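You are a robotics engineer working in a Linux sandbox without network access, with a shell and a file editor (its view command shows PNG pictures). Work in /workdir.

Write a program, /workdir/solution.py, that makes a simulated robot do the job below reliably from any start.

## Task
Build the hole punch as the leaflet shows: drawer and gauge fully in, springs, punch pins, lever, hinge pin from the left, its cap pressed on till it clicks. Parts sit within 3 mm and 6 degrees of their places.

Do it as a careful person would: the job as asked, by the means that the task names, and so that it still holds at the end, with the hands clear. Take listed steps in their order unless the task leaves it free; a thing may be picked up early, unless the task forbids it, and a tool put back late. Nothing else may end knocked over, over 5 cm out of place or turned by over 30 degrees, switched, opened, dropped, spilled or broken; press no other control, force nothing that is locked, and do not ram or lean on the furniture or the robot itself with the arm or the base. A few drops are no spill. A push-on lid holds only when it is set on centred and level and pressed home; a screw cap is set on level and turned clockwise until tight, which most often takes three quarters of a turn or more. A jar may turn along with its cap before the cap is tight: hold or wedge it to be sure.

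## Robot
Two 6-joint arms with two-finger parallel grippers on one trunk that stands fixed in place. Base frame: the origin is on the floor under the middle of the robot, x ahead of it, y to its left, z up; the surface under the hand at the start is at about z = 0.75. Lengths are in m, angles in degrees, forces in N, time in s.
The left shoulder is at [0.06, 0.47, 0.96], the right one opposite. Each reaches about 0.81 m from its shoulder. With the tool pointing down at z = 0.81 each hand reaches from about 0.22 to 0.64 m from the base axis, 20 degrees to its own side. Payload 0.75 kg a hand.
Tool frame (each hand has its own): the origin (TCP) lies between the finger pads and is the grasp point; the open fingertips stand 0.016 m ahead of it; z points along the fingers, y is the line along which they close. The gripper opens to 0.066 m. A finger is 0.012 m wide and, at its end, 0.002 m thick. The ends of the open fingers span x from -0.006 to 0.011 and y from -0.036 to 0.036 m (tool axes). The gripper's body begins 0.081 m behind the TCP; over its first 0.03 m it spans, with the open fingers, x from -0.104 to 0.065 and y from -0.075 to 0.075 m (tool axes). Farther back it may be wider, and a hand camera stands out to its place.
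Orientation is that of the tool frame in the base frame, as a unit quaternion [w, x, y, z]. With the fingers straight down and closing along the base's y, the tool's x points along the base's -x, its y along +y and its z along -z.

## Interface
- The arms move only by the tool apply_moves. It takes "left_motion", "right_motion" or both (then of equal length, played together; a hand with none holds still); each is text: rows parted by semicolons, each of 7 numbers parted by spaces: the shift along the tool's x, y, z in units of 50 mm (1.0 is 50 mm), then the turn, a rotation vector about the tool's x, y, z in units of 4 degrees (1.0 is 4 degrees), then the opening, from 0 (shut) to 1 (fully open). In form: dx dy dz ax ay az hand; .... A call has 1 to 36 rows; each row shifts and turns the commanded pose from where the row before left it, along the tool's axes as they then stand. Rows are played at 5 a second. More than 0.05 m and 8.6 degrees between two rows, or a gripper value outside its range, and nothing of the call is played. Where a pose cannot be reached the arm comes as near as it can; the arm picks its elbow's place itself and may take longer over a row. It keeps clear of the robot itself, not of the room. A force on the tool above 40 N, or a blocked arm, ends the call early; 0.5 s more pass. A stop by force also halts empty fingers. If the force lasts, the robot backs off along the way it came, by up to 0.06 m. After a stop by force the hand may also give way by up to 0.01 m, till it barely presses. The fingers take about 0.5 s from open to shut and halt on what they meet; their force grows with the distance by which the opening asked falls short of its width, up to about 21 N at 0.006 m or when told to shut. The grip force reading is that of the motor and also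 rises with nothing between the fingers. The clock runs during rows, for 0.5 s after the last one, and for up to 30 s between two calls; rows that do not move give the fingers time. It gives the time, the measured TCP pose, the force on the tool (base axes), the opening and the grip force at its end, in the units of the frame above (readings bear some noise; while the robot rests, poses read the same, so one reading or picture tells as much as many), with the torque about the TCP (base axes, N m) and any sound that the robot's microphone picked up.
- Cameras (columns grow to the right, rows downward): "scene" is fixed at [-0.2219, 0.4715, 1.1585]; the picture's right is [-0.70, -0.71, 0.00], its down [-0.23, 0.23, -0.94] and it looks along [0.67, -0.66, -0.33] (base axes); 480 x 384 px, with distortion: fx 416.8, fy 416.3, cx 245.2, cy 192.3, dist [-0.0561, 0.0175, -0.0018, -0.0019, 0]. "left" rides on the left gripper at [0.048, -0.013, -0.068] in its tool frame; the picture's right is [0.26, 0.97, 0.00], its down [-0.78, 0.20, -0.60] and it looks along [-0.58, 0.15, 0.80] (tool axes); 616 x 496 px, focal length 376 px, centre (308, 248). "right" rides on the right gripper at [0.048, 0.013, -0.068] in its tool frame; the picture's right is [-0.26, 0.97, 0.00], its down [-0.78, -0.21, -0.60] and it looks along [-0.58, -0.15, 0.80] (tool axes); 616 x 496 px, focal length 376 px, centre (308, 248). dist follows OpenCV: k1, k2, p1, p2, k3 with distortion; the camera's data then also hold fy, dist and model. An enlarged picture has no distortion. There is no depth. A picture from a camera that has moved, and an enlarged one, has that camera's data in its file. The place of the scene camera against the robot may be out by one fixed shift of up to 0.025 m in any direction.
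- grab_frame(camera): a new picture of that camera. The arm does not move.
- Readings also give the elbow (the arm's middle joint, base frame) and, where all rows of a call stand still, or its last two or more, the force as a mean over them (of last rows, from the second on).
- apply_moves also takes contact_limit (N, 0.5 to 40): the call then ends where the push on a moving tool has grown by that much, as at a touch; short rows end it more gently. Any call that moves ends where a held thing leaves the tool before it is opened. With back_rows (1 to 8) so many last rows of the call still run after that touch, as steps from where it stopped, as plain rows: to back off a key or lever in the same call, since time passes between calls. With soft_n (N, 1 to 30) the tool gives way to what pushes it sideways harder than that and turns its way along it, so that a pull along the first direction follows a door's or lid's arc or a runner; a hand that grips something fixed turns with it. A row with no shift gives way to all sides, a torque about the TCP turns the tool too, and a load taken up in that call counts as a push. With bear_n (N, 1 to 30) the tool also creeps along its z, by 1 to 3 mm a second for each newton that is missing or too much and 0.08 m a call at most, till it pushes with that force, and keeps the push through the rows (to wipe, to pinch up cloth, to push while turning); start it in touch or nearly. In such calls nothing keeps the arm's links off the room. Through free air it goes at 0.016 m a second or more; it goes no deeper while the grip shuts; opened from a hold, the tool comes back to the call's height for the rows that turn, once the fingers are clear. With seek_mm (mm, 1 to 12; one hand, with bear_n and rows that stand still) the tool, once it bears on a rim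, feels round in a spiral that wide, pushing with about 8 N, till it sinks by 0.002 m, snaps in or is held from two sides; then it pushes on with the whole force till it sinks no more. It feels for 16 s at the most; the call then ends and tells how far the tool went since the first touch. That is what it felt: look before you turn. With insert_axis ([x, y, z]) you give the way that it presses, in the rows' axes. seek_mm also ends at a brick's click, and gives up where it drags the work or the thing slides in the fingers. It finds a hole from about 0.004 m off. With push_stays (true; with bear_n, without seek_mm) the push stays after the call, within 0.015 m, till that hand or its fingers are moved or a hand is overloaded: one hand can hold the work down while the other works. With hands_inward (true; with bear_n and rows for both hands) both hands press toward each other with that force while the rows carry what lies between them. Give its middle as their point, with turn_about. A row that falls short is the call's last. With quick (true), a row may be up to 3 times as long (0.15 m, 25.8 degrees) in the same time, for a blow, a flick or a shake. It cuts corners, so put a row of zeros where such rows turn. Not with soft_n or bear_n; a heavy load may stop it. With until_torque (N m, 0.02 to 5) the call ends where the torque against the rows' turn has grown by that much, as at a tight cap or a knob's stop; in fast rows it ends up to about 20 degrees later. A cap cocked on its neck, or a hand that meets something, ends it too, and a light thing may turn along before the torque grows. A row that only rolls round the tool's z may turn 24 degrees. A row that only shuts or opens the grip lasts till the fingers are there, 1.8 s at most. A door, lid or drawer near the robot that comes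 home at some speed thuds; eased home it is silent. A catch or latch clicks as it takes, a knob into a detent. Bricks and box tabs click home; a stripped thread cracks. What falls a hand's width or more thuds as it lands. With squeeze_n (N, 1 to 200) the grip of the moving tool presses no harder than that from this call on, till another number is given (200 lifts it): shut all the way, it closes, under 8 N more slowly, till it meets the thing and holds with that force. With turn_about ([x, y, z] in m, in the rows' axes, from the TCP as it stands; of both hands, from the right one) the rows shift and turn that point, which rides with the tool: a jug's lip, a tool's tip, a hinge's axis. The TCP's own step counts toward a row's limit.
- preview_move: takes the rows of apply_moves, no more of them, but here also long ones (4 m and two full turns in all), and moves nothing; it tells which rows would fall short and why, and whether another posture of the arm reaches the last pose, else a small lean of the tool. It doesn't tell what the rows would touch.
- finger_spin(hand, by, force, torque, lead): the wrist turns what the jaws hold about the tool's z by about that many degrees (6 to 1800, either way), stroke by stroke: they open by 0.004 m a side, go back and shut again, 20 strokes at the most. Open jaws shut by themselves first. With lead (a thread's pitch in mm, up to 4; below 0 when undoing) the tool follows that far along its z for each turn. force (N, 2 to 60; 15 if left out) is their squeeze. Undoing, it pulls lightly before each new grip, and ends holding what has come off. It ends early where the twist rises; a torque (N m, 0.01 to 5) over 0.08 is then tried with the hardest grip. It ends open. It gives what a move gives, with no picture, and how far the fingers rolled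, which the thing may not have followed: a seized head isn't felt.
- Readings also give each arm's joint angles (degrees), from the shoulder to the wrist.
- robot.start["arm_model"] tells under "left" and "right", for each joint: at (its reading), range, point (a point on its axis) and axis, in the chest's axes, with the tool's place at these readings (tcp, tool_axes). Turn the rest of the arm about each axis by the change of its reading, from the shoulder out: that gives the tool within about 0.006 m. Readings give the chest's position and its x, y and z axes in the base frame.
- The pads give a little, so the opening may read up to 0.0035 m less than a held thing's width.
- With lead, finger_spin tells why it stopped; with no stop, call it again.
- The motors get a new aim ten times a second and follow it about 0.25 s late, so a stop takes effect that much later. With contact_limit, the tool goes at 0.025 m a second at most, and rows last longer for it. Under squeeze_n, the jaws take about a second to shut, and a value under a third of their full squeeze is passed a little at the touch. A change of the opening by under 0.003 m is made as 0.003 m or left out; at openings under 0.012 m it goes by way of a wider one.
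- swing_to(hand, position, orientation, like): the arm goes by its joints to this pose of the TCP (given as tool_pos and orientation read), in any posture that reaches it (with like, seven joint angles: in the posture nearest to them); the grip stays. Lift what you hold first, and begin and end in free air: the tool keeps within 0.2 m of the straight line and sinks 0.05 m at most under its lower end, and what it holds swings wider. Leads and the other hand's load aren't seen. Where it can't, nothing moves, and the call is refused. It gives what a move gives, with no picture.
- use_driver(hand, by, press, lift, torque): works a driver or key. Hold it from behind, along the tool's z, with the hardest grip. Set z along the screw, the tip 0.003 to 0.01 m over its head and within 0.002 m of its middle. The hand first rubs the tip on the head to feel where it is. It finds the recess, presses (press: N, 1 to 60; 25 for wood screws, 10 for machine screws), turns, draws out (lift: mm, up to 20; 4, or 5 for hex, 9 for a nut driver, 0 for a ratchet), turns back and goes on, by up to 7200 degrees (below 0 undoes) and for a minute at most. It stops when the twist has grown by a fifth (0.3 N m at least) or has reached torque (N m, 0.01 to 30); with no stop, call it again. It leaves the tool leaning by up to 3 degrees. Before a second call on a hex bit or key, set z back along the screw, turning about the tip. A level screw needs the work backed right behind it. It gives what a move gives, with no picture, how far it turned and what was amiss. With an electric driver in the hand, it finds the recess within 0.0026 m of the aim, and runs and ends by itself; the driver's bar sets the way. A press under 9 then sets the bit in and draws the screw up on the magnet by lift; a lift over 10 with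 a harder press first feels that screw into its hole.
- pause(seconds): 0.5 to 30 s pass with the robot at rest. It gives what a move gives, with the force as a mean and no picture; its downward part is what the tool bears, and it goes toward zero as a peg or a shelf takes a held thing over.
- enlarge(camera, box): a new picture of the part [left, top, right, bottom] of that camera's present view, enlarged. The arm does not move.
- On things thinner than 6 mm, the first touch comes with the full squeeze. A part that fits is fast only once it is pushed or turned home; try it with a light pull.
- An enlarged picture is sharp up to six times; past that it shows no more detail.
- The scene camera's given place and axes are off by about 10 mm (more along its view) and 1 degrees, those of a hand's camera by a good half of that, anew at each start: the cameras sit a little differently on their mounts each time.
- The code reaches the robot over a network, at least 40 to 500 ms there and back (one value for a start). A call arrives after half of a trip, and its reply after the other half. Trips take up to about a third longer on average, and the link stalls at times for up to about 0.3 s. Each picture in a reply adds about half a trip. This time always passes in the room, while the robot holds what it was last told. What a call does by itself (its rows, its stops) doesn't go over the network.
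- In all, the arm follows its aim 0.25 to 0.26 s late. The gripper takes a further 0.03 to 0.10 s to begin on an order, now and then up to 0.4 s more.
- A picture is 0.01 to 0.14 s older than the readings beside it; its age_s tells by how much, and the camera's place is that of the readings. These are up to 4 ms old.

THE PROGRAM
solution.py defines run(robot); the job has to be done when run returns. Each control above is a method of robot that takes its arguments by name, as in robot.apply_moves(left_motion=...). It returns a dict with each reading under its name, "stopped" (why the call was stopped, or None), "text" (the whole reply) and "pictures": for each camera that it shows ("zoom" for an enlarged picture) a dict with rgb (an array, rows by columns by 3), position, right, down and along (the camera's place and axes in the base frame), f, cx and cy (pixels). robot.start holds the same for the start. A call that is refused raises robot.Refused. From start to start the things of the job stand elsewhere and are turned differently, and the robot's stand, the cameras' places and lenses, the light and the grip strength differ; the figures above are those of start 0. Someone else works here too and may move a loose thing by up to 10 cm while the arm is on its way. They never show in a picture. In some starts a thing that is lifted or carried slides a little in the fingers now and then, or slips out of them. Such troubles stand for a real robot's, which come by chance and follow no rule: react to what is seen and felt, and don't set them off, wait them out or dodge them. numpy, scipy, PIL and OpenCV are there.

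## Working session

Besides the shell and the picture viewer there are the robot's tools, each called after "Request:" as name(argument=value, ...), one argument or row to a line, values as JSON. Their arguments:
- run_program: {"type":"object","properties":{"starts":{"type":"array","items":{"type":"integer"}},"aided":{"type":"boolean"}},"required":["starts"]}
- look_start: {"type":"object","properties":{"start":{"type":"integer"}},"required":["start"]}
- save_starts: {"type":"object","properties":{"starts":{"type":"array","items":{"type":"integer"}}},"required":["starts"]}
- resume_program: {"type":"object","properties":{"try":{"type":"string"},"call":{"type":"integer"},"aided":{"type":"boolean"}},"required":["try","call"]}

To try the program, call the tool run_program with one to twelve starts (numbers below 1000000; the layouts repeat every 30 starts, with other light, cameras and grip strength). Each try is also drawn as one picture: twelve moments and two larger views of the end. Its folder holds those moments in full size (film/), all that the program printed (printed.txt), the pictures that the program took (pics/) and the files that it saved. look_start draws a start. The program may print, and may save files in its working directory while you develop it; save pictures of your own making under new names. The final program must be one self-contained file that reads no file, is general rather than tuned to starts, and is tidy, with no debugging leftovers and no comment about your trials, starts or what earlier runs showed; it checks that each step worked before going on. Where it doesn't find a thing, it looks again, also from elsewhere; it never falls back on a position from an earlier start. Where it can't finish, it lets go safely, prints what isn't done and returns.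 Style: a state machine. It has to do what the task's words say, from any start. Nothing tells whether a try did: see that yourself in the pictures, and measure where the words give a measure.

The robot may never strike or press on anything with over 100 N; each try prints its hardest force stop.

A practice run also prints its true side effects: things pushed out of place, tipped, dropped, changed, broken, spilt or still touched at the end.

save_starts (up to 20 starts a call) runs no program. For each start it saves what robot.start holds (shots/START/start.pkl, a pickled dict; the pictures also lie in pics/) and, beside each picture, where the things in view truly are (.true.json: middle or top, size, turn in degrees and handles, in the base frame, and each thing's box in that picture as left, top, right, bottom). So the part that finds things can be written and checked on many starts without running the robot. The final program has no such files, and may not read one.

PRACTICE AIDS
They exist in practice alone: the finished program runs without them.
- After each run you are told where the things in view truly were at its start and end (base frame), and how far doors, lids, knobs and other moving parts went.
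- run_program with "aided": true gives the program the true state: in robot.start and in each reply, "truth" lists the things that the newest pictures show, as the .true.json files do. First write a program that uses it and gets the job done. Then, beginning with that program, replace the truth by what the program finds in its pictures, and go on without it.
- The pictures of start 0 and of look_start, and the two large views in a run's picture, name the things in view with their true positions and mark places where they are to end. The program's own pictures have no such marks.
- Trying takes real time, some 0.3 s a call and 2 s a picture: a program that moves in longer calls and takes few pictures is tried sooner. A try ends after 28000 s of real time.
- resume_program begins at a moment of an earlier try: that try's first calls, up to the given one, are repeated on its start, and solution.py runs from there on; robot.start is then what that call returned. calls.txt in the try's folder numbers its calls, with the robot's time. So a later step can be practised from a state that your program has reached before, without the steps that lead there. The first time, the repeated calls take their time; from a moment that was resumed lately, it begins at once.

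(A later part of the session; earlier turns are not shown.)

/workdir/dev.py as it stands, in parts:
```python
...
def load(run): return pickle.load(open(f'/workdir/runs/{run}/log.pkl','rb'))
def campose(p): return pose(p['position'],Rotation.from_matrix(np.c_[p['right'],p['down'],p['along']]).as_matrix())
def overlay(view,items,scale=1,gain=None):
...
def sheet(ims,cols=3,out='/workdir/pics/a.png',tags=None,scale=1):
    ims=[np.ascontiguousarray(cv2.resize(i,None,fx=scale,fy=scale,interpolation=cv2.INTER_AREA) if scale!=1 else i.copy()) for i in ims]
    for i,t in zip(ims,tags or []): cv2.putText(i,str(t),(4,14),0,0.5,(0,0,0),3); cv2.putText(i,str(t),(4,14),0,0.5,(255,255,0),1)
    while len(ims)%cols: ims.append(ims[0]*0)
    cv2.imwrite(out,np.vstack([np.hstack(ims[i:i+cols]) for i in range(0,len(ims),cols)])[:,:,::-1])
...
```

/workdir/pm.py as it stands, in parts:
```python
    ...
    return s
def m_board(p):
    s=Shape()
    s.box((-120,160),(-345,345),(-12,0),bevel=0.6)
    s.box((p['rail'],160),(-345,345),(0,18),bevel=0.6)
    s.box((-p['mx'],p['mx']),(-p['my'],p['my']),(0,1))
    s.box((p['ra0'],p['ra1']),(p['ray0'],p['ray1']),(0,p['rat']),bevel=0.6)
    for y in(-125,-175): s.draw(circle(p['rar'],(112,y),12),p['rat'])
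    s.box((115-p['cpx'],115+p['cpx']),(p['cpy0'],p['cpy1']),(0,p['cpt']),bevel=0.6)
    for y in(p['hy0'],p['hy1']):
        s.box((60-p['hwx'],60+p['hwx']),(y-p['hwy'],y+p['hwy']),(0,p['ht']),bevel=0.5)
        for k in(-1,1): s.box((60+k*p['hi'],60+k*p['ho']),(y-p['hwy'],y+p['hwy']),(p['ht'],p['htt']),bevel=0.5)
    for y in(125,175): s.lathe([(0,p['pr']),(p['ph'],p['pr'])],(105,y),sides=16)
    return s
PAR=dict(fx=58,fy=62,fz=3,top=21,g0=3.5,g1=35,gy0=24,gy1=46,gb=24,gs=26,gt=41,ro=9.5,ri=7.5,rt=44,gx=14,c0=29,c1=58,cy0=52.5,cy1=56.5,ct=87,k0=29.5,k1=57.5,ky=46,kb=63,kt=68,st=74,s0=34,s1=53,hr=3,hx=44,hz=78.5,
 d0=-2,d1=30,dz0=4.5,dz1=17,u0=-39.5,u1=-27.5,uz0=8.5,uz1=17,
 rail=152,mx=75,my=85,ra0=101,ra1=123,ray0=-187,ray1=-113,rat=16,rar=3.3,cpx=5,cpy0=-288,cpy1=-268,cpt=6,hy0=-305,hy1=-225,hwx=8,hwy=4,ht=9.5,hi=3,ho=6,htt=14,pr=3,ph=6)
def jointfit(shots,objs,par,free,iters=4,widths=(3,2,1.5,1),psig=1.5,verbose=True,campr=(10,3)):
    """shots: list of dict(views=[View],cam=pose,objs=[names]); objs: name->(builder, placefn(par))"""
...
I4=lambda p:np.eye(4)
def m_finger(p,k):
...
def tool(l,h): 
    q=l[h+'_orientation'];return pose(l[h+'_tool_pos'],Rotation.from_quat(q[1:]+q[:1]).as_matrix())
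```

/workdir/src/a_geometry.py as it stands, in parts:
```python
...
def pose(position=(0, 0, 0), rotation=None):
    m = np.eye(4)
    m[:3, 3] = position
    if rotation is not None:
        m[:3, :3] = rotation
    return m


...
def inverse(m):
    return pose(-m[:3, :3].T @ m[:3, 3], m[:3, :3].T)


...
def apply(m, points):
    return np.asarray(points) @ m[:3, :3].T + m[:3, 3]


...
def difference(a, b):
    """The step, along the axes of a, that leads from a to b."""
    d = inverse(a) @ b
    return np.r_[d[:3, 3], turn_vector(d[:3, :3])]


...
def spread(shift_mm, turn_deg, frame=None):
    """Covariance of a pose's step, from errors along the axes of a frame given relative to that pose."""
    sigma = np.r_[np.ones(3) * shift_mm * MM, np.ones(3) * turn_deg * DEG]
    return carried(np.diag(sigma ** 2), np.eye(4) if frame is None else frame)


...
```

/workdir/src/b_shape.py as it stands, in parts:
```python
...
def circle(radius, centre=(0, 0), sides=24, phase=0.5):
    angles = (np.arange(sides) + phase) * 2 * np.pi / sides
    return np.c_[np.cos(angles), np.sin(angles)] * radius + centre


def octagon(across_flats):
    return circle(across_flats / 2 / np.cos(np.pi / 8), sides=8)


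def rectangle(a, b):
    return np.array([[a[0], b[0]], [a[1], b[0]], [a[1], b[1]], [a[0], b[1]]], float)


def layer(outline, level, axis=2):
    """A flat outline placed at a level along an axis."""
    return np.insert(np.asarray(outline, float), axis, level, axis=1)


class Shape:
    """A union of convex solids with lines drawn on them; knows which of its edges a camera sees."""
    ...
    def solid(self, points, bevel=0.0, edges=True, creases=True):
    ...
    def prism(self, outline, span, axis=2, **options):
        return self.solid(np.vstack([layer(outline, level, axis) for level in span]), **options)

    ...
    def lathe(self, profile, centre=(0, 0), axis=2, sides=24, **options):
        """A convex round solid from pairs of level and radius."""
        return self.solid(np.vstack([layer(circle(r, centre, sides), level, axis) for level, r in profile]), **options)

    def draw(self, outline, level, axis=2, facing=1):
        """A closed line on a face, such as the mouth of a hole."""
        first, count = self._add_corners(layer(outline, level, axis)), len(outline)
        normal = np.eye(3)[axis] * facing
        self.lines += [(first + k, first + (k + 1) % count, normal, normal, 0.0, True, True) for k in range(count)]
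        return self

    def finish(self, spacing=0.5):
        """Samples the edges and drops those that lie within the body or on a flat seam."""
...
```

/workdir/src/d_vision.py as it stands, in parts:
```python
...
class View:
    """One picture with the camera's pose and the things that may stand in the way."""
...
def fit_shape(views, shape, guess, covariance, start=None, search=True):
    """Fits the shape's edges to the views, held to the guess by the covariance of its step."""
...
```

View /workdir/pics/a.png

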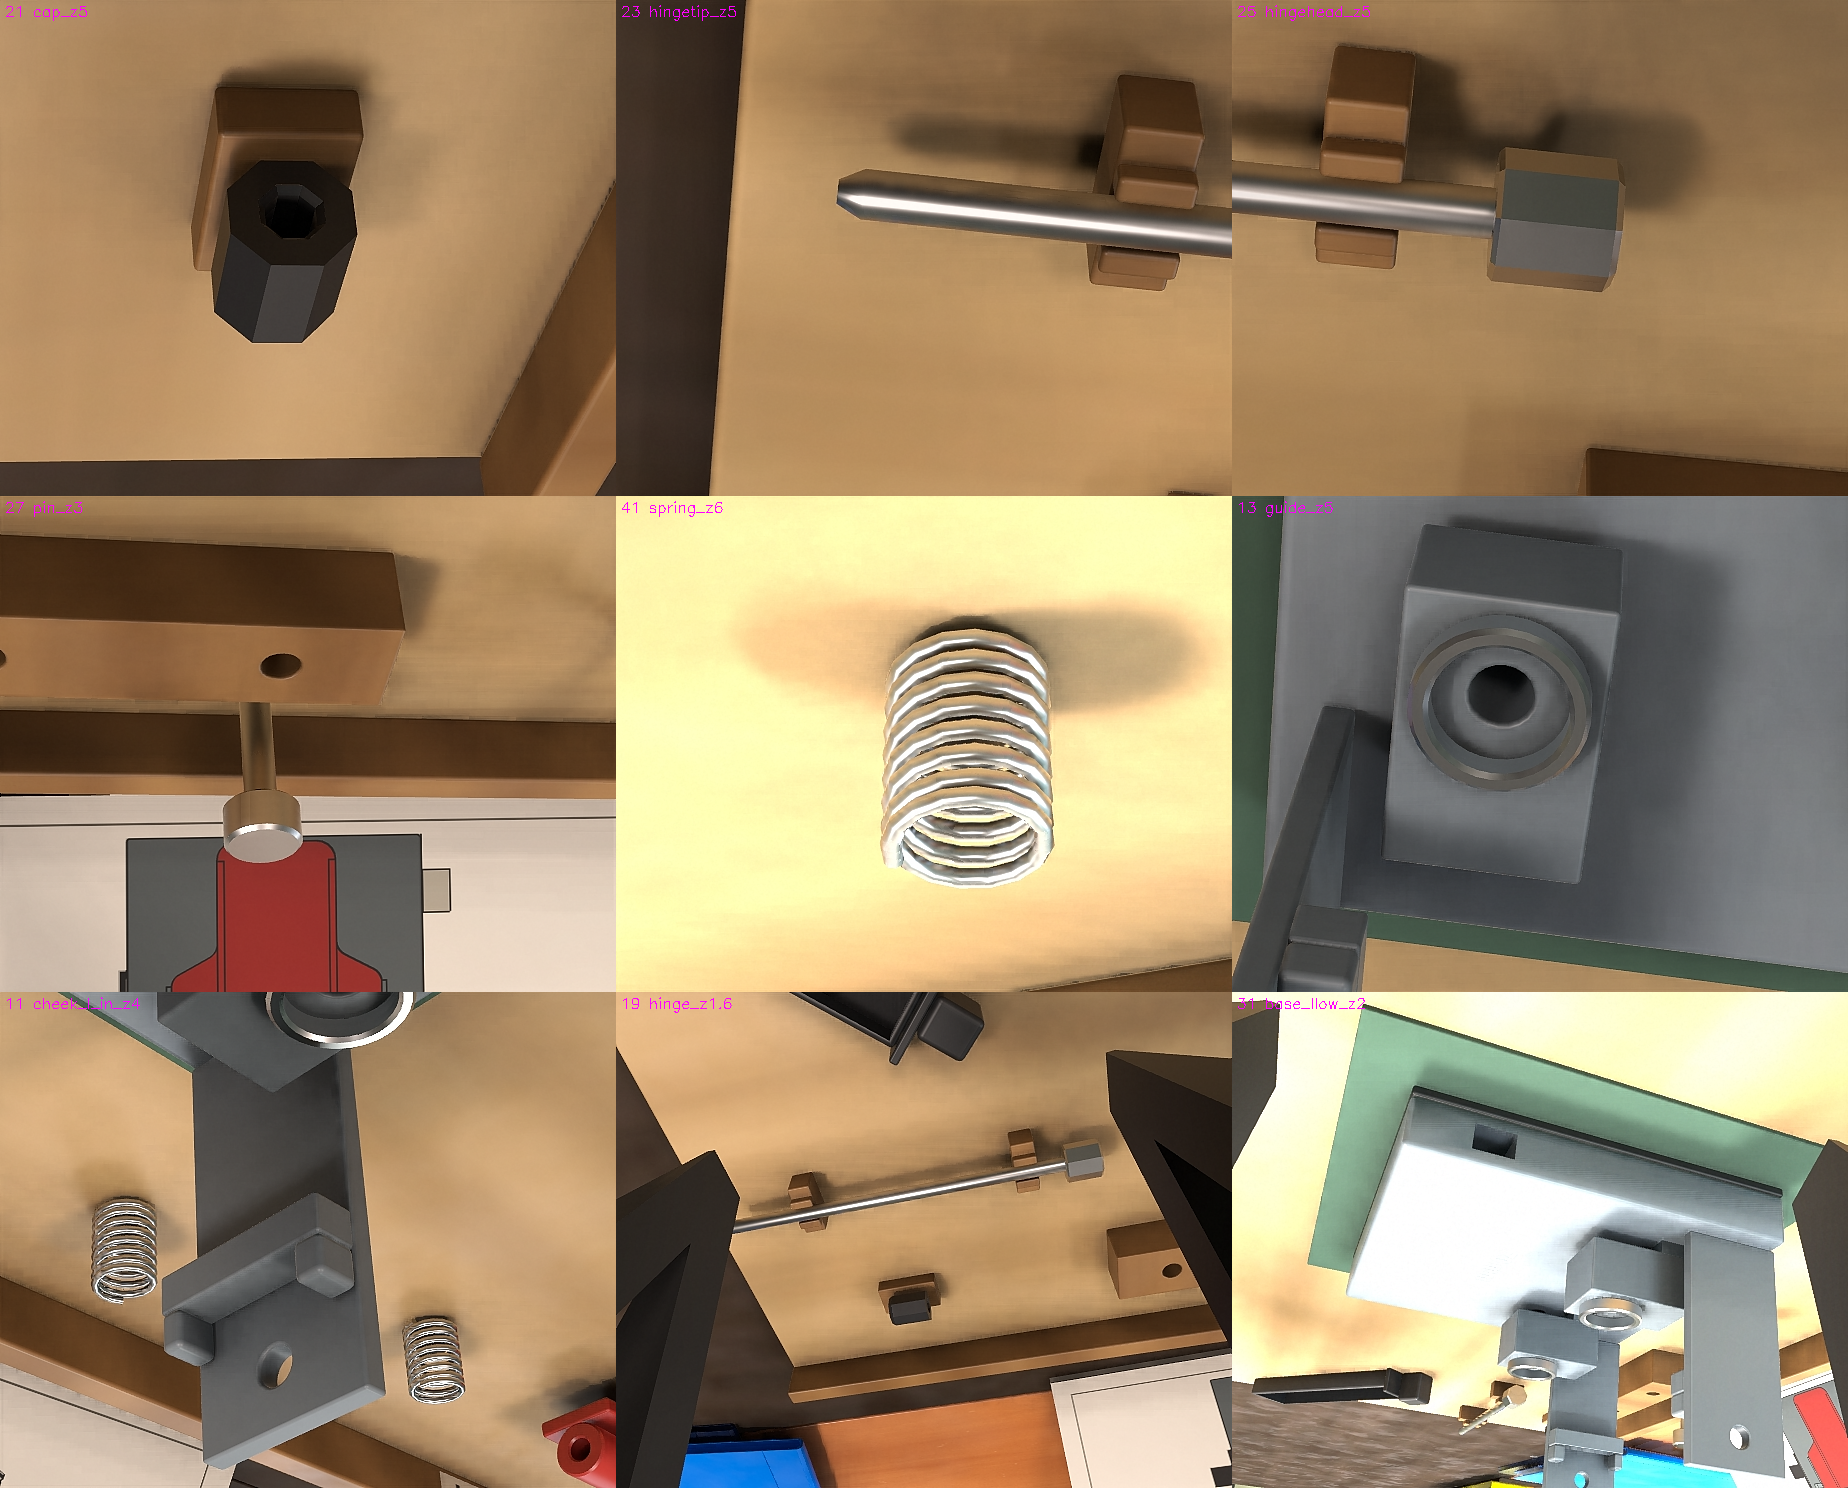

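```bash
cd /workdir; cat > pm2.py <<'EOF'
from pm import *
def m_base(p):
    s=Shape()
    s.box((-p['fx'],p['fx']),(-p['fy'],p['fy']),(1,p['fz']),bevel=0.3)
    s.box((-58,58),(-62,62),(p['fz'],p['top']),bevel=p.get('pb',1.5))
    for k in(-1,1):
        s.box((p['g0'],p['g1']),(k*p['gy0'],k*p['gy1']),(p['gb'],p['gt']),bevel=0.8)
        s.box((p['gs'],p['g1']),(k*p['gy0'],k*p['gy1']),(p['top'],p['gb']+1),bevel=0.8)
        s.lathe([(p['gt'],p['ro']),(p['rt'],p['ro'])],(p['gx'],k*p['gy']))
        s.box((p['c0'],p['c1']),(k*p['cy0'],k*p['cy1']),(p['top'],p['ct']),bevel=0.8)
        s.box((p['k0'],p['k1']),(k*p['ky'],k*p['cy0']),(p['kb'],p['kt']),bevel=0.8)
        s.box((p['k0'],p['s0']),(k*p['ky'],k*p['cy0']),(p['kt'],p['st']),bevel=0.8)
        s.box((p['s1'],p['k1']),(k*p['ky'],k*p['cy0']),(p['kt'],p['st']),bevel=0.8)
        s.draw(circle(p['hr'],(p['hx'],p['hz']),16),k*p['cy1'],1,k)
        s.draw(circle(p['hr'],(p['hx'],p['hz']),16),k*p['cy0'],1,-k)
        s.draw(circle(7.0,(p['gx'],k*p['gy'])),p['rt']+0.01)
    s.draw(rectangle((p['d0'],p['d1']),(p['dz0'],p['dz1'])),-62,1,-1)
    s.draw(rectangle((p['u0'],p['u1']),(p['uz0'],p['uz1'])),62,1,1)
    return s
def m_drawer(p):
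    s=Shape()
    s.box((0,p['dL']),(-p['dw'],p['dw']),(0,p['dh']),bevel=0.8)
    s.draw(rectangle((p['di0'],p['di1']),(-p['diw'],p['diw'])),p['dh'])
    s.box((-p['dft'],0),(-p['dfw'],p['dfw']),(0,p['dfh']),bevel=0.8)
    s.box((-p['dk'],-p['dft']),(-p['dkw'],p['dkw']),(p['dkb'],p['dkt']),bevel=1.5)
    return s
def m_gauge(p):
    s=Shape()
    s.box((0,p['uL']),(-p['uw'],p['uw']),(0,p['uh']),bevel=0.6)
    s.box((-p['uk'],0),(-p['ukw'],p['ukw']),(0,p['ukt']),bevel=1.5)
    return s
def m_lever(p):
    s=Shape()
    s.lathe([(-p['lb'],p['lr']),(p['lb'],p['lr'])],axis=1)
    z=(-p['lz0'],-p['lz1'])
    s.box((-p['lf'],p['lf2']),(-p['lb'],p['lb']),(-p['lz0'],-p['lfz']),bevel=0.6)
    w,w2=p['lw'],p['lw2']
    s.prism([(-p['lf']+1,w),(-p['lf']+1,-w),(-p['lx1'],w),(-p['lx1'],-w),(-p['lx2'],w2),(-p['lx2'],-w2)],z,bevel=0.6)
    c=[(-p['lL']+p['lc']+x,k*(w2-p['lc']+y)) for x,y in [(p['lc']*np.cos(a),p['lc']*np.sin(a)) for a in np.radians([90,112.5,135,157.5,180])] for k in(-1,1)]
    s.prism(c+[(-p['lx2']+1,w2),(-p['lx2']+1,-w2)],z,bevel=0.6)
    for k in(-1,1):
        s.box((-p['lrx'],-4),(k*p['lr0'],k*p['lr1']),(-p['lz1'],p['lrt']),bevel=0.6)
        s.draw(circle(p['lh'],sides=16),k*p['lb'],1,k)
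    return s
def m_hinge(p):
    s=Shape()
    s.solid(np.vstack([layer(octagon(w),l,0) for l,w in[(0,12),(-p['nk']+0.8,12),(-p['nk'],10.4)]]))
    s.lathe([(0,p['nr']),(p['nL']-p['nt'],p['nr']),(p['nL'],p['nr2'])],axis=0,creases=False)
    s.draw(circle(p['nr2'],sides=8),p['nL'],0)
    return s
def m_cap(p):
    s=Shape()
    s.prism(octagon(p['cw']),(-p['cl'],0),0)
    s.draw(octagon(p['cb']),0,0)
    return s
def m_pin(p):
    s=Shape()
    s.lathe([(0,p['pw']),(p['pk'],p['pw'])])
    s.lathe([(-p['pl'],p['ps']),(0,p['ps'])])
    return s
def m_spring(p):
    return Shape().lathe([(0,p['sr']),(p['sh'],p['sr'])],bevel=0.6)
P1,C1=pickle.load(open('fit1.pkl','rb'))
PAR2=dict(P1,gy=35,ro=9,rt=45,mx=75,my=85,ct=87,
 dL=120,dw=15,dh=11,di0=2,di1=118,diw=13,dft=3,dfw=18,dfh=16,dk=17,dkw=7,dkb=3,dkt=18,dx=0,dy=0,dyaw=0,
 uL=100,uw=5.5,uh=7,uk=12,ukw=9,ukt=23,ux=0,uy=0,uyaw=0,
 lb=51.5,lr=7,lz0=11,lz1=7,lfz=6,lf=10,lf2=10,lw=44,lw2=24,lx1=43,lx2=52,lL=100,lc=9,lrx=92,lr0=20.5,lr1=24,lrt=2,lh=3,lx=99,ly=275,lz=19,
 nk=12,nr=2.5,nL=124,nt=4,nr2=1,nx=60,ny=-210,nz=12.3,cw=12,cl=16,cb=6.5,cx=115,cy=-270,cz=12,
 pw=7,pk=7,pl=35,ps=3,p1x=117,p1y=-53,p2x=133,p2y=-127,sr=6.5,sh=18,s1x=117,s1y=91,s2x=105,s2y=175)
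def objs0():
  return {'base':(m_base,I4),'board':(m_board,I4),
 'drawer':(m_drawer,lambda p:at(-36+p['dx'],-283+p['dy'],0,228+p['dyaw'])@at(-51.5)),
 'gauge':(m_gauge,lambda p:at(-82+p['ux'],263+p['uy'],0,-90+p['uyaw'])@at(-44)),
 'lever':(m_lever,lambda p:at(p['lx'],p['ly'],p['lz'])),
 'hinge':(m_hinge,lambda p:at(p['nx'],p['ny'],p['nz'],-90)),
 'cap':(m_cap,lambda p:at(p['cx'],p['cy'],p['cz'],90)),
 'pin1':(m_pin,lambda p:at(p['p1x'],p['p1y'],p['pl'])),'pin2':(m_pin,lambda p:at(p['p2x'],p['p2y'],p['pl'])),
 's1':(m_spring,lambda p:at(p['s1x'],p['s1y'])),'s2':(m_spring,lambda p:at(p['s2x'],p['s2y']))}
def merge(items):
    s=Shape()
    for f,M in items:
        o=len(s.corners);s.corners=np.vstack([s.corners,apply(M,f.corners)])
        for q in f.solids:
            n=q[:,:3]@M[:3,:3].T;s.solids.append(np.c_[n,q[:,3]-n@M[:3,3]])
        s.lines+=[(l[0]+o,l[1]+o,M[:3,:3]@l[2],M[:3,:3]@l[3])+l[4:] for l in f.lines]
    return s.finish()
FP={'t0': 1.87, 'ts': 43.55, 'yo': 0.08, 'ys': 9.74, 'xa': -1, 'xb': 9, 'sa': 35.5,'sh':35.5,'sg':19.4, 'sb': 19.4, 'zh': -1.73, 'xh': 2.8, 'zk': -38., 'kx': 18, 'kz': -48.84, 'kr': 8.51, 'bx0': -18.0, 'bx1': 20.0, 'by0': 7.0, 'by1': 25.0, 'bz': -57.0}
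def fingers(g): return merge([(m_finger(FP,k),pose([0,k*g/2,0])) for k in(-1,1)])
EOF
cat > f6.py <<'EOF'
from pm2 import *
_,P=load('006_start0');W=at(375,-50,762);O=objs0()
ALL=merge([(b(PAR2),f(PAR2)) for b,f in O.values()]);F=fingers(0.066)
cams={}
for i in range(0,42,2):
    p=P[i];h=p['cam'];C=inverse(W)@campose(p);mount=inverse(campose(p))@tool(p['last'],h)
    vs=[View(p,C),View(P[i+1],C)]
    for v in vs: v.screens=[(F,C@mount)]
    t=time.time()
    rs=[fit_shape(vs[:1],ALL,np.eye(4),spread(8,2.5,C@mount),start=pose(d)) for d in [np.zeros(3)]+list(np.eye(3)*0.01)+list(-np.eye(3)*0.01)]
    r=max(rs,key=lambda r:r.support)
    r=fit_shape(vs,ALL,r.pose,spread(2,0.5,C@mount))
    cams[i]=inverse(r.pose)@C
    print(i,p['tag'],np.round([x.support for x in rs],2),round(r.support,2),difference(C,cams[i])*np.r_[[1000]*3,[57.3]*3],round(time.time()-t,1))
pickle.dump(cams,open('cams6.pkl','wb'))
ims=[]
for i in(14,16,32,34,36,38):
    v=View(P[i+1],cams[i]);ims.append(overlay(v,[(ALL,np.eye(4))],1,0.7 if i<30 else 1.6))
sheet(ims,3)
EOF
python3 f6.py
```

```text
0 base_front [0.8  0.8  0.68 0.79 0.8  0.8  0.79] 0.77 [ 2.736 -3.265 -6.173 -2.101  1.606 -0.728] 1.0
2 base_r [0.79 0.79 0.79 0.79 0.79 0.79 0.79] 0.76 [ 5.419  3.918 -3.848 -1.081 -0.44  -2.441] 1.1
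4 base_rlow [0.74 0.75 0.74 0.75 0.75 0.75 0.75] 0.74 [ 3.254  2.427 -7.431 -0.041  0.052 -2.721] 1.0
6 base_top [0.72 0.72 0.72 0.72 0.72 0.72 0.72] 0.72 [ 6.231 -1.    -3.794 -2.332  0.166 -1.205] 1.0
8 base_rb [0.77 0.77 0.77 0.77 0.77 0.77 0.77] 0.76 [ 3.105  7.417 -3.855  0.51  -0.448 -2.31 ] 1.0
10 cheek_l_in [0.74 0.74 0.49 0.73 0.74 0.74 0.74] 0.63 [ 4.957  1.006 -5.206 -1.864  0.727 -2.162] 1.1
12 guide [0.69 0.69 0.69 0.4  0.69 0.69 0.68] 0.66 [ 3.604 -1.01  -4.316 -2.131  0.916 -1.13 ] 1.1
14 drawer [0.66 0.68 0.66 0.61 0.66 0.67 0.65] 0.67 [ 0.49   0.315 -5.795 -2.066  1.232 -1.306] 0.9
16 drawer2 [0.66 0.63 0.66 0.65 0.62 0.63 0.66] 0.64 [ 1.858  2.693 -7.529 -0.463  0.003 -2.558] 1.1
18 hinge [0.68 0.68 0.68 0.55 0.61 0.63 0.68] 0.57 [-1.355 -0.859 -7.822 -2.452  1.881 -1.205] 1.0
20 cap [0.61 0.36 0.61 0.61 0.42 0.61 0.62] 0.51 [-3.454  3.277 -9.873 -0.102  2.728  0.05 ] 1.1
22 hingetip [0.6  0.57 0.56 0.61 0.6  0.64 0.64] 0.6 [ 1.02   8.104 -8.063  0.09   0.853 -1.799] 1.1
24 hingehead [0.57 0.63 0.55 0.57 0.59 0.61 0.63] 0.52 [ 3.377  1.81  -7.764 -1.741  0.586 -1.72 ] 1.2
26 pin [0.65 0.56 0.35 0.52 0.51 0.66 0.63] 0.6 [ 3.827  0.954 -8.548 -1.781  1.672 -1.563] 1.1
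28 base_l [0.78 0.78 0.78 0.78 0.78 0.78 0.78] 0.77 [-6.016  4.007  6.202  0.61   3.17   3.148] 1.1
30 base_llow [0.73 0.73 0.73 0.73 0.73 0.73 0.73] 0.73 [-7.564 -0.094  6.847  1.105 -1.045  3.508] 1.1
32 lever [0.68 0.63 0.64 0.6  0.68 0.68 0.65] 0.64 [ 3.31  -6.841  8.326 -4.769  0.207  2.596] 1.0
34 lever2 [0.72 0.72 0.72 0.72 0.58 0.48 0.72] 0.69 [-5.203  1.273  6.185  2.914 -1.251  2.34 ] 1.1
36 gauge [0.63 0.63 0.63 0.63 0.63 0.62 0.63] 0.66 [-3.154  0.955  6.658 -2.841  0.305  3.233] 1.1
38 gauge2 [0.64 0.56 0.63 0.62 0.63 0.64 0.62] 0.68 [-1.493  4.291  5.19   3.006 -0.829  2.586] 1.1
40 spring [0.55 0.59 0.57 0.41 0.47 0.46 0.59] 0.58 [-9.404  3.621 -6.158 -0.298  0.416  3.049] 1.1
```

View /workdir/pics/a.png

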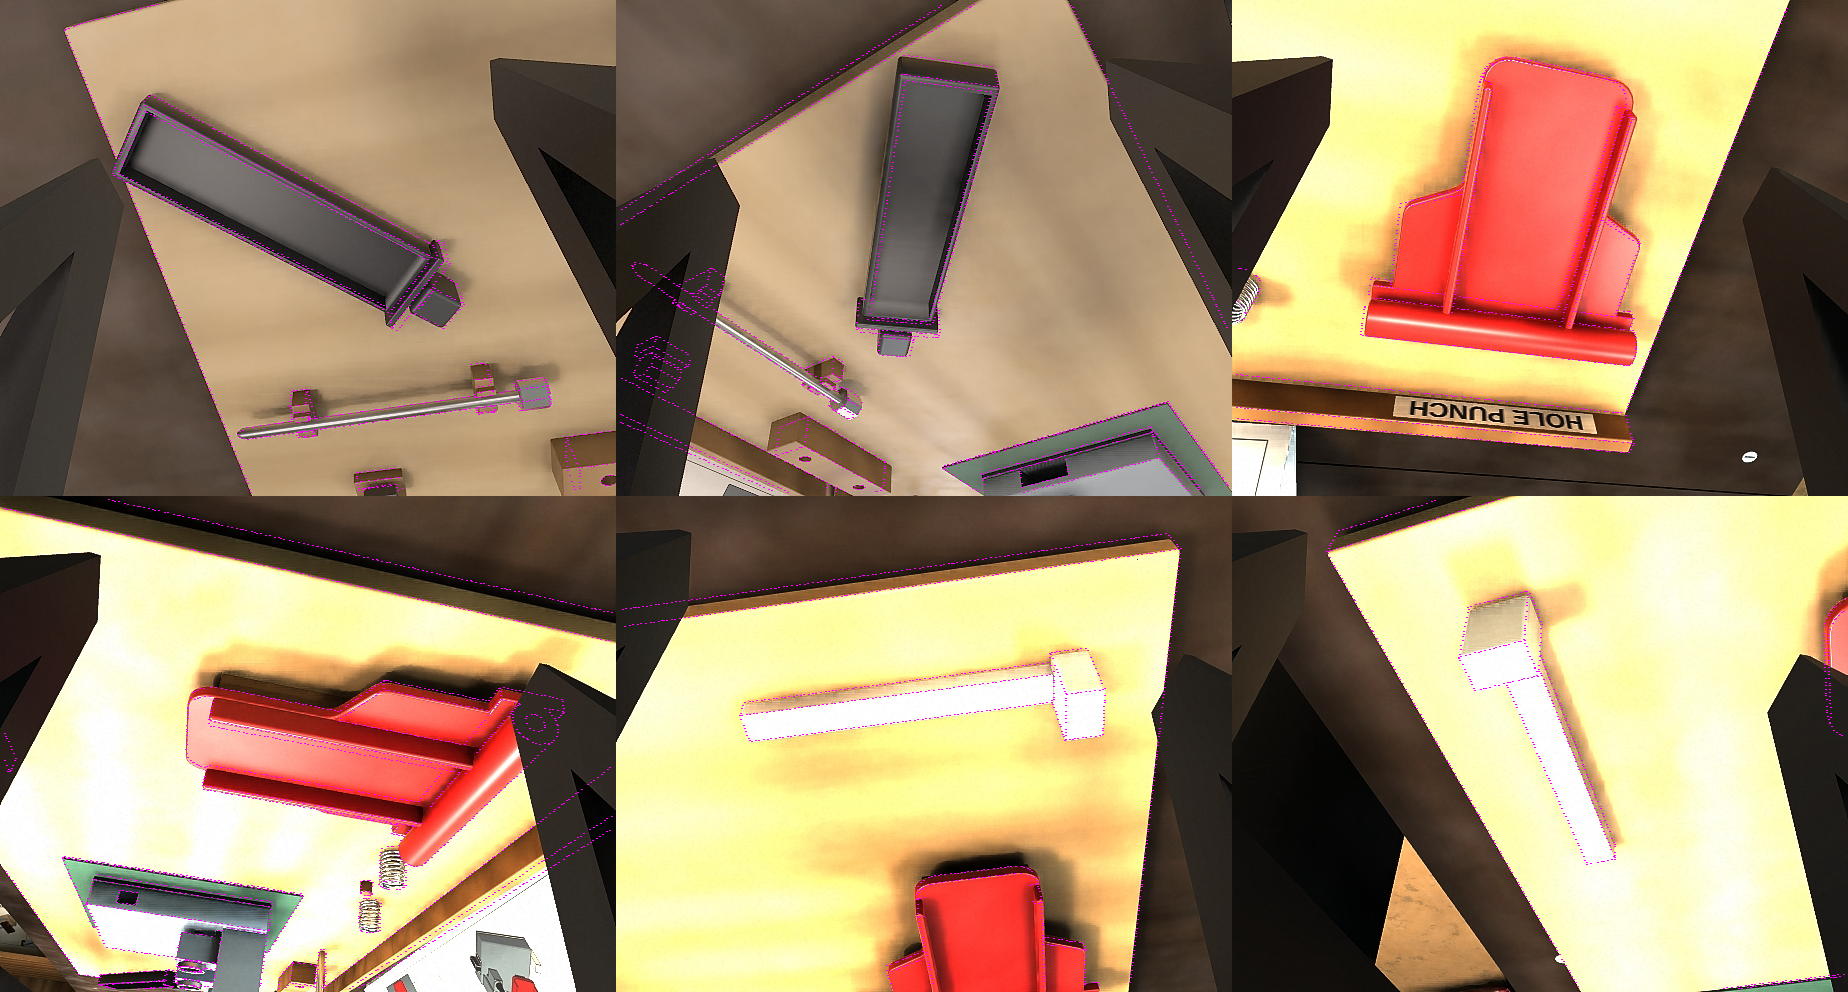

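```bash
cd /workdir; cat > f7.py <<'EOF'
from pm2 import *
_,P=load('006_start0');O=objs0();cams=pickle.load(open('cams6.pkl','rb'));F=fingers(0.066)
shots=[]
for i in cams:
    p=P[i];mount=inverse(campose(p))@tool(p['last'],p['cam'])
    shots.append(dict(views=[View(p),View(P[i+1])],cam=cams[i],objs=list(O),scr=lambda c,m=mount:[(F,c@m)]))
par=dict(PAR2)
fixed=['mx','my','ri','lb']
par=jointfit(shots,O,par,[k for k in par if k not in fixed],widths=(3,2,1.5,1,1))
pickle.dump((par,{i:s['cam'] for i,s in zip(cams,shots)}),open('fit2.pkl','wb'))
ALL=merge([(b(par),f(par)) for b,f in O.values()])
ims=[]
for i in(10,12,20,22,24,26,40,34,4):
    v=shots[i//2]['views'][1];v.screens=[];ims.append(overlay(v,[(ALL,np.eye(4))],1,0.7 if i<30 else 1.6))
sheet(ims,3)
EOF
time python3 f7.py
```

```text
support 0.688 fx=57.78 fy=61.76(±0.4) fz=3.43 top=20.37 g0=2.89 g1=36.19 gy0=24.08 gy1=46.00 gb=24.48 gs=25.01 gt=41.37 ro=8.75 rt=44.99 gx=13.39 c0=28.98 c1=58.05 cy0=51.91 cy1=56.00 ct=87.50 k0=28.93 k1=58.12 ky=44.95 kb=61.41 kt=67.41 st=73.02 s0=33.59 s1=54.51 hr=3.05 hx=43.90 hz=78.83 d0=-1.97 d1=29.94 dz0=1.90 dz1=16.43 u0=-39.95 u1=-28.12 uz0=8.70 uz1=16.49 rail=152.15 ra0=101.06 ra1=123.27 ray0=-188.37 ray1=-112.26 rat=17.69 rar=3.60 cpx=6.98 cpy0=-290.12 cpy1=-266.36 cpt=6.18 hy0=-303.42 hy1=-223.03 hwx=10.04 hwy=4.02 ht=9.72 hi=2.98 ho=6.04 htt=12.72 pr=3.56 ph=6.04 gy=35.26 dL=120.03 dw=15.31 dh=10.96 di0=2.12 di1=117.35 diw=13.29 dft=0.44 dfw=18.11 dfh=14.94 dk=16.11 dkw=6.83 dkb=3.00(±1.5) dkt=17.84 dx=-0.08 dy=-0.03 dyaw=-0.42 uL=100.02 uw=5.65 uh=7.50 uk=12.14 ukw=9.26 ukt=22.81 ux=-0.07 uy=0.13 uyaw=0.01 lr=6.79 lz0=10.95 lz1=7.18 lfz=5.79 lf=9.60 lf2=9.68(±0.3) lw=44.08 lw2=24.69 lx1=43.59 lx2=54.27 lL=100.16 lc=8.11(±0.3) lrx=91.78 lr0=20.95 lr1=24.03 lrt=-0.20 lh=2.77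 lx=99.00 ly=274.74 lz=19.15 nk=11.79 nr=2.52 nL=124.36 nt=2.56 nr2=1.23 nx=59.43 ny=-209.64 nz=12.33 cw=12.10 cl=14.17 cb=6.20 cx=115.02 cy=-269.96 cz=11.98 pw=7.02 pk=6.83 pl=34.35 ps=3.00 p1x=116.91 p1y=-53.01 p2x=132.95 p2y=-126.97 sr=6.40 sh=17.54 s1x=117.12 s1y=91.05 s2x=104.69 s2y=174.40
real	0m27.940s
user	0m32.789s
sys	0m1.358s
```

View /workdir/pics/a.png

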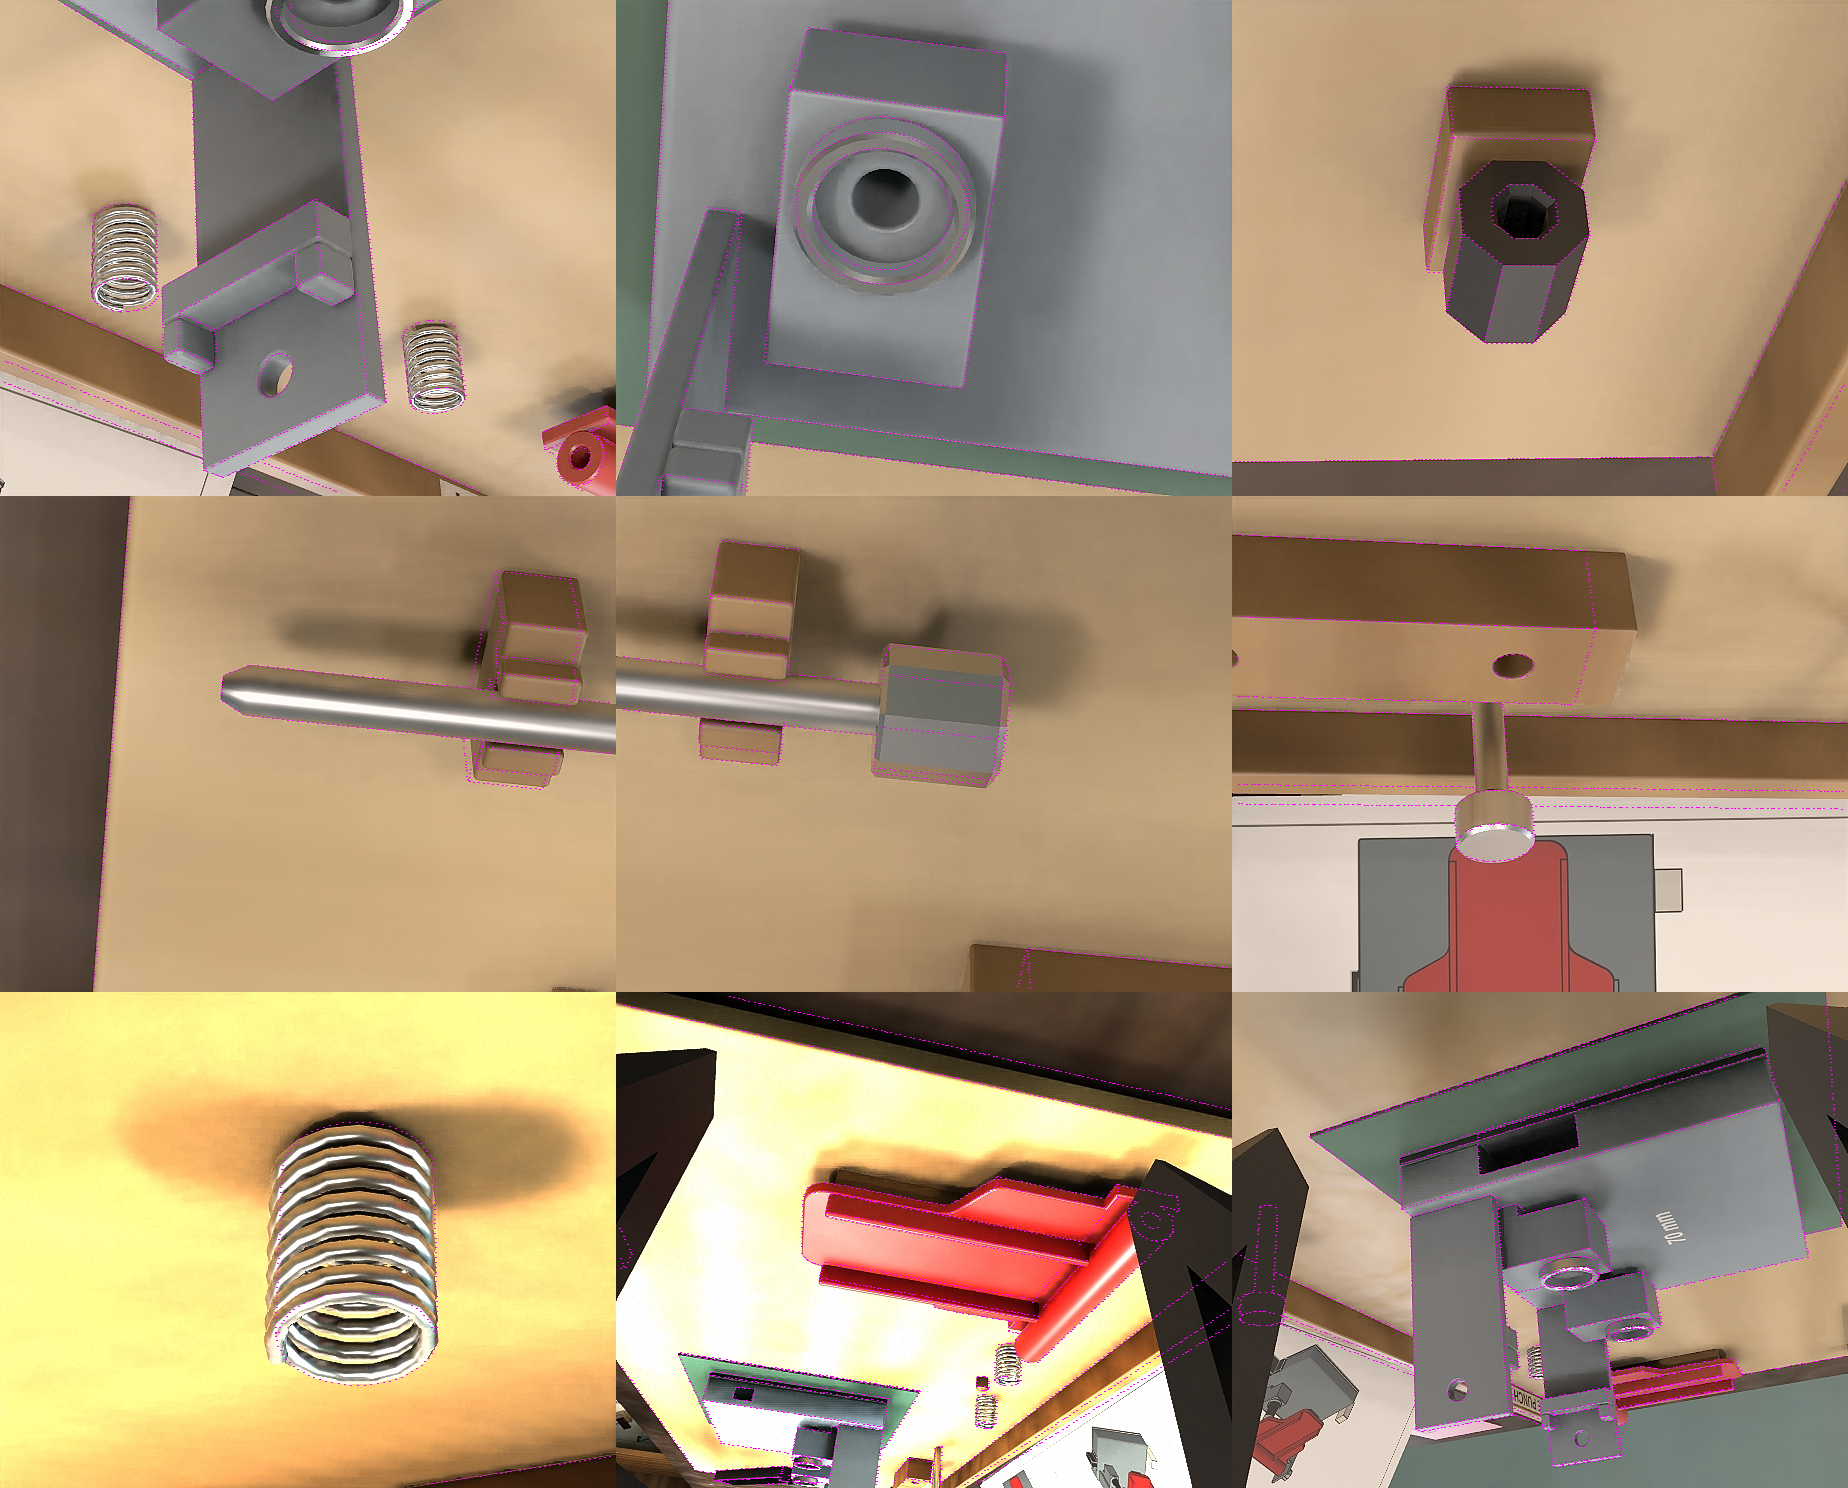

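```bash
cd /workdir; python3 - <<'EOF'
import re
s=open('pm2.py').read()
s=s.replace("def m_drawer(p):","""def m_board(p):
    s=Shape()
    s.box((-120,160),(-345,345),(-12,0),bevel=0.6)
    s.box((p['rail'],160),(-345,345),(0,p['railh']),bevel=0.6)
    s.box((-p['mx'],p['mx']),(-p['my'],p['my']),(0,p['mh']))
    s.box((p['ra0'],p['ra1']),(p['ray0'],p['ray1']),(0,p['rat']),bevel=0.6)
    for y in(-125,-175): s.draw(circle(p['rar'],(112,y),12),p['rat'])
    s.box((115-p['cpx'],115+p['cpx']),(p['cpy0'],p['cpy1']),(0,p['cpt']),bevel=0.6)
    for y in(p['hy0'],p['hy1']):
        s.box((60-p['hwx'],60+p['hwx']),(y-p['hwy'],y+p['hwy']),(0,p['ht']),bevel=0.5)
        for k in(-1,1): s.box((60+k*p['hi'],60+k*p['ho']),(y-p['hwy'],y+p['hwy']),(p['ht'],p['htt']),bevel=0.5)
    for y in(125,175): s.lathe([(0,p['pr']),(p['ph'],p['pr'])],(105,y),sides=16)
    s.box((p['b0'],p['b1']),(275-p['bw'],275+p['bw']),(0,8),bevel=0.6)
    return s
def m_drawer(p):""")
s=s.replace("s.solid(np.vstack([layer(octagon(w),l,0) for l,w in[(0,12),(-p['nk']+0.8,12),(-p['nk'],10.4)]]))","s.lathe([(0,6.2),(-p['nk']+0.8,6.2),(-p['nk'],5.4)],axis=0)")
open('pm2.py','w').write(s)
s=open('f7.py').read()
s=s.replace("par=dict(PAR2)","par,cams=pickle.load(open('fit2.pkl','rb'));par.update(railh=12,mh=1.4,ray0=-195,ray1=-105,dft=2,dz0=4.4,dk=17,b0=3,b1=83,bw=22,hy0=-302,hy1=-222)\nfor s,i in zip(shots,cams): s['cam']=cams[i]").replace("open('fit2.pkl','wb')","open('fit3.pkl','wb')").replace("(10,12,20,22,24,26,40,34,4)","(14,16,18,26,36,34,32,30,4)")
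open('f7.py','w').write(s)
EOF
python3 f7.py
```

```text
support 0.712 fx=57.85 fy=61.75(±0.4) fz=3.49 top=20.46 g0=2.89 g1=36.21 gy0=24.08 gy1=46.01 gb=24.58 gs=25.09 gt=41.45 ro=8.75 rt=45.09 gx=13.39 c0=28.98 c1=58.05 cy0=51.91 cy1=56.02 ct=87.62 k0=28.93 k1=58.16 ky=44.98 kb=61.49 kt=67.51 st=73.14 s0=33.63 s1=54.51 hr=3.20 hx=43.91 hz=78.69 d0=-1.93 d1=29.95 dz0=1.94 dz1=16.48 u0=-39.95 u1=-28.11 uz0=8.71 uz1=16.54 rail=152.39 ra0=101.17 ra1=123.33 ray0=-194.90 ray1=-105.02 rat=17.73 rar=3.59 cpx=6.96 cpy0=-290.15 cpy1=-266.37 cpt=6.14 hy0=-302.88 hy1=-223.00 hwx=10.09 hwy=3.98 ht=9.83 hi=2.97 ho=6.03 htt=12.82 pr=3.51 ph=6.04 gy=35.30 dL=120.06 dw=15.35 dh=10.70 di0=2.05 di1=117.92 diw=13.34 dft=0.47 dfw=17.98 dfh=14.82 dk=16.11 dkw=6.84 dkb=-0.10 dkt=17.83 dx=0.37 dy=0.23 dyaw=-0.43 uL=99.93 uw=5.64 uh=7.48 uk=12.16 ukw=9.24 ukt=22.75 ux=-0.08 uy=0.14 uyaw=0.00 lr=6.84 lz0=10.71 lz1=7.20 lfz=4.52 lf=9.85 lf2=9.80 lw=44.17 lw2=25.41 lx1=43.62 lx2=54.14 lL=100.04 lc=8.74(±0.3) lrx=91.75 lr0=21.04 lr1=24.08 lrt=-0.20 lh=2.84 lx=98.72 ly=274.63 lz=19.11 nk=11.74 nr=2.51 nL=124.41 nt=2.53 nr2=1.22 nx=59.54 ny=-209.61 nz=12.34 cw=12.10 cl=14.20 cb=6.19 cx=115.07 cy=-270.15 cz=11.80 pw=6.99 pk=6.86 pl=34.43 ps=2.99 p1x=116.93 p1y=-53.01 p2x=132.94 p2y=-127.01 sr=6.41 sh=16.92 s1x=116.98 s1y=90.94 s2x=104.60 s2y=174.26 railh=10.55 mh=1.26 b0=0.84 b1=82.88(±1.5) bw=21.34
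```

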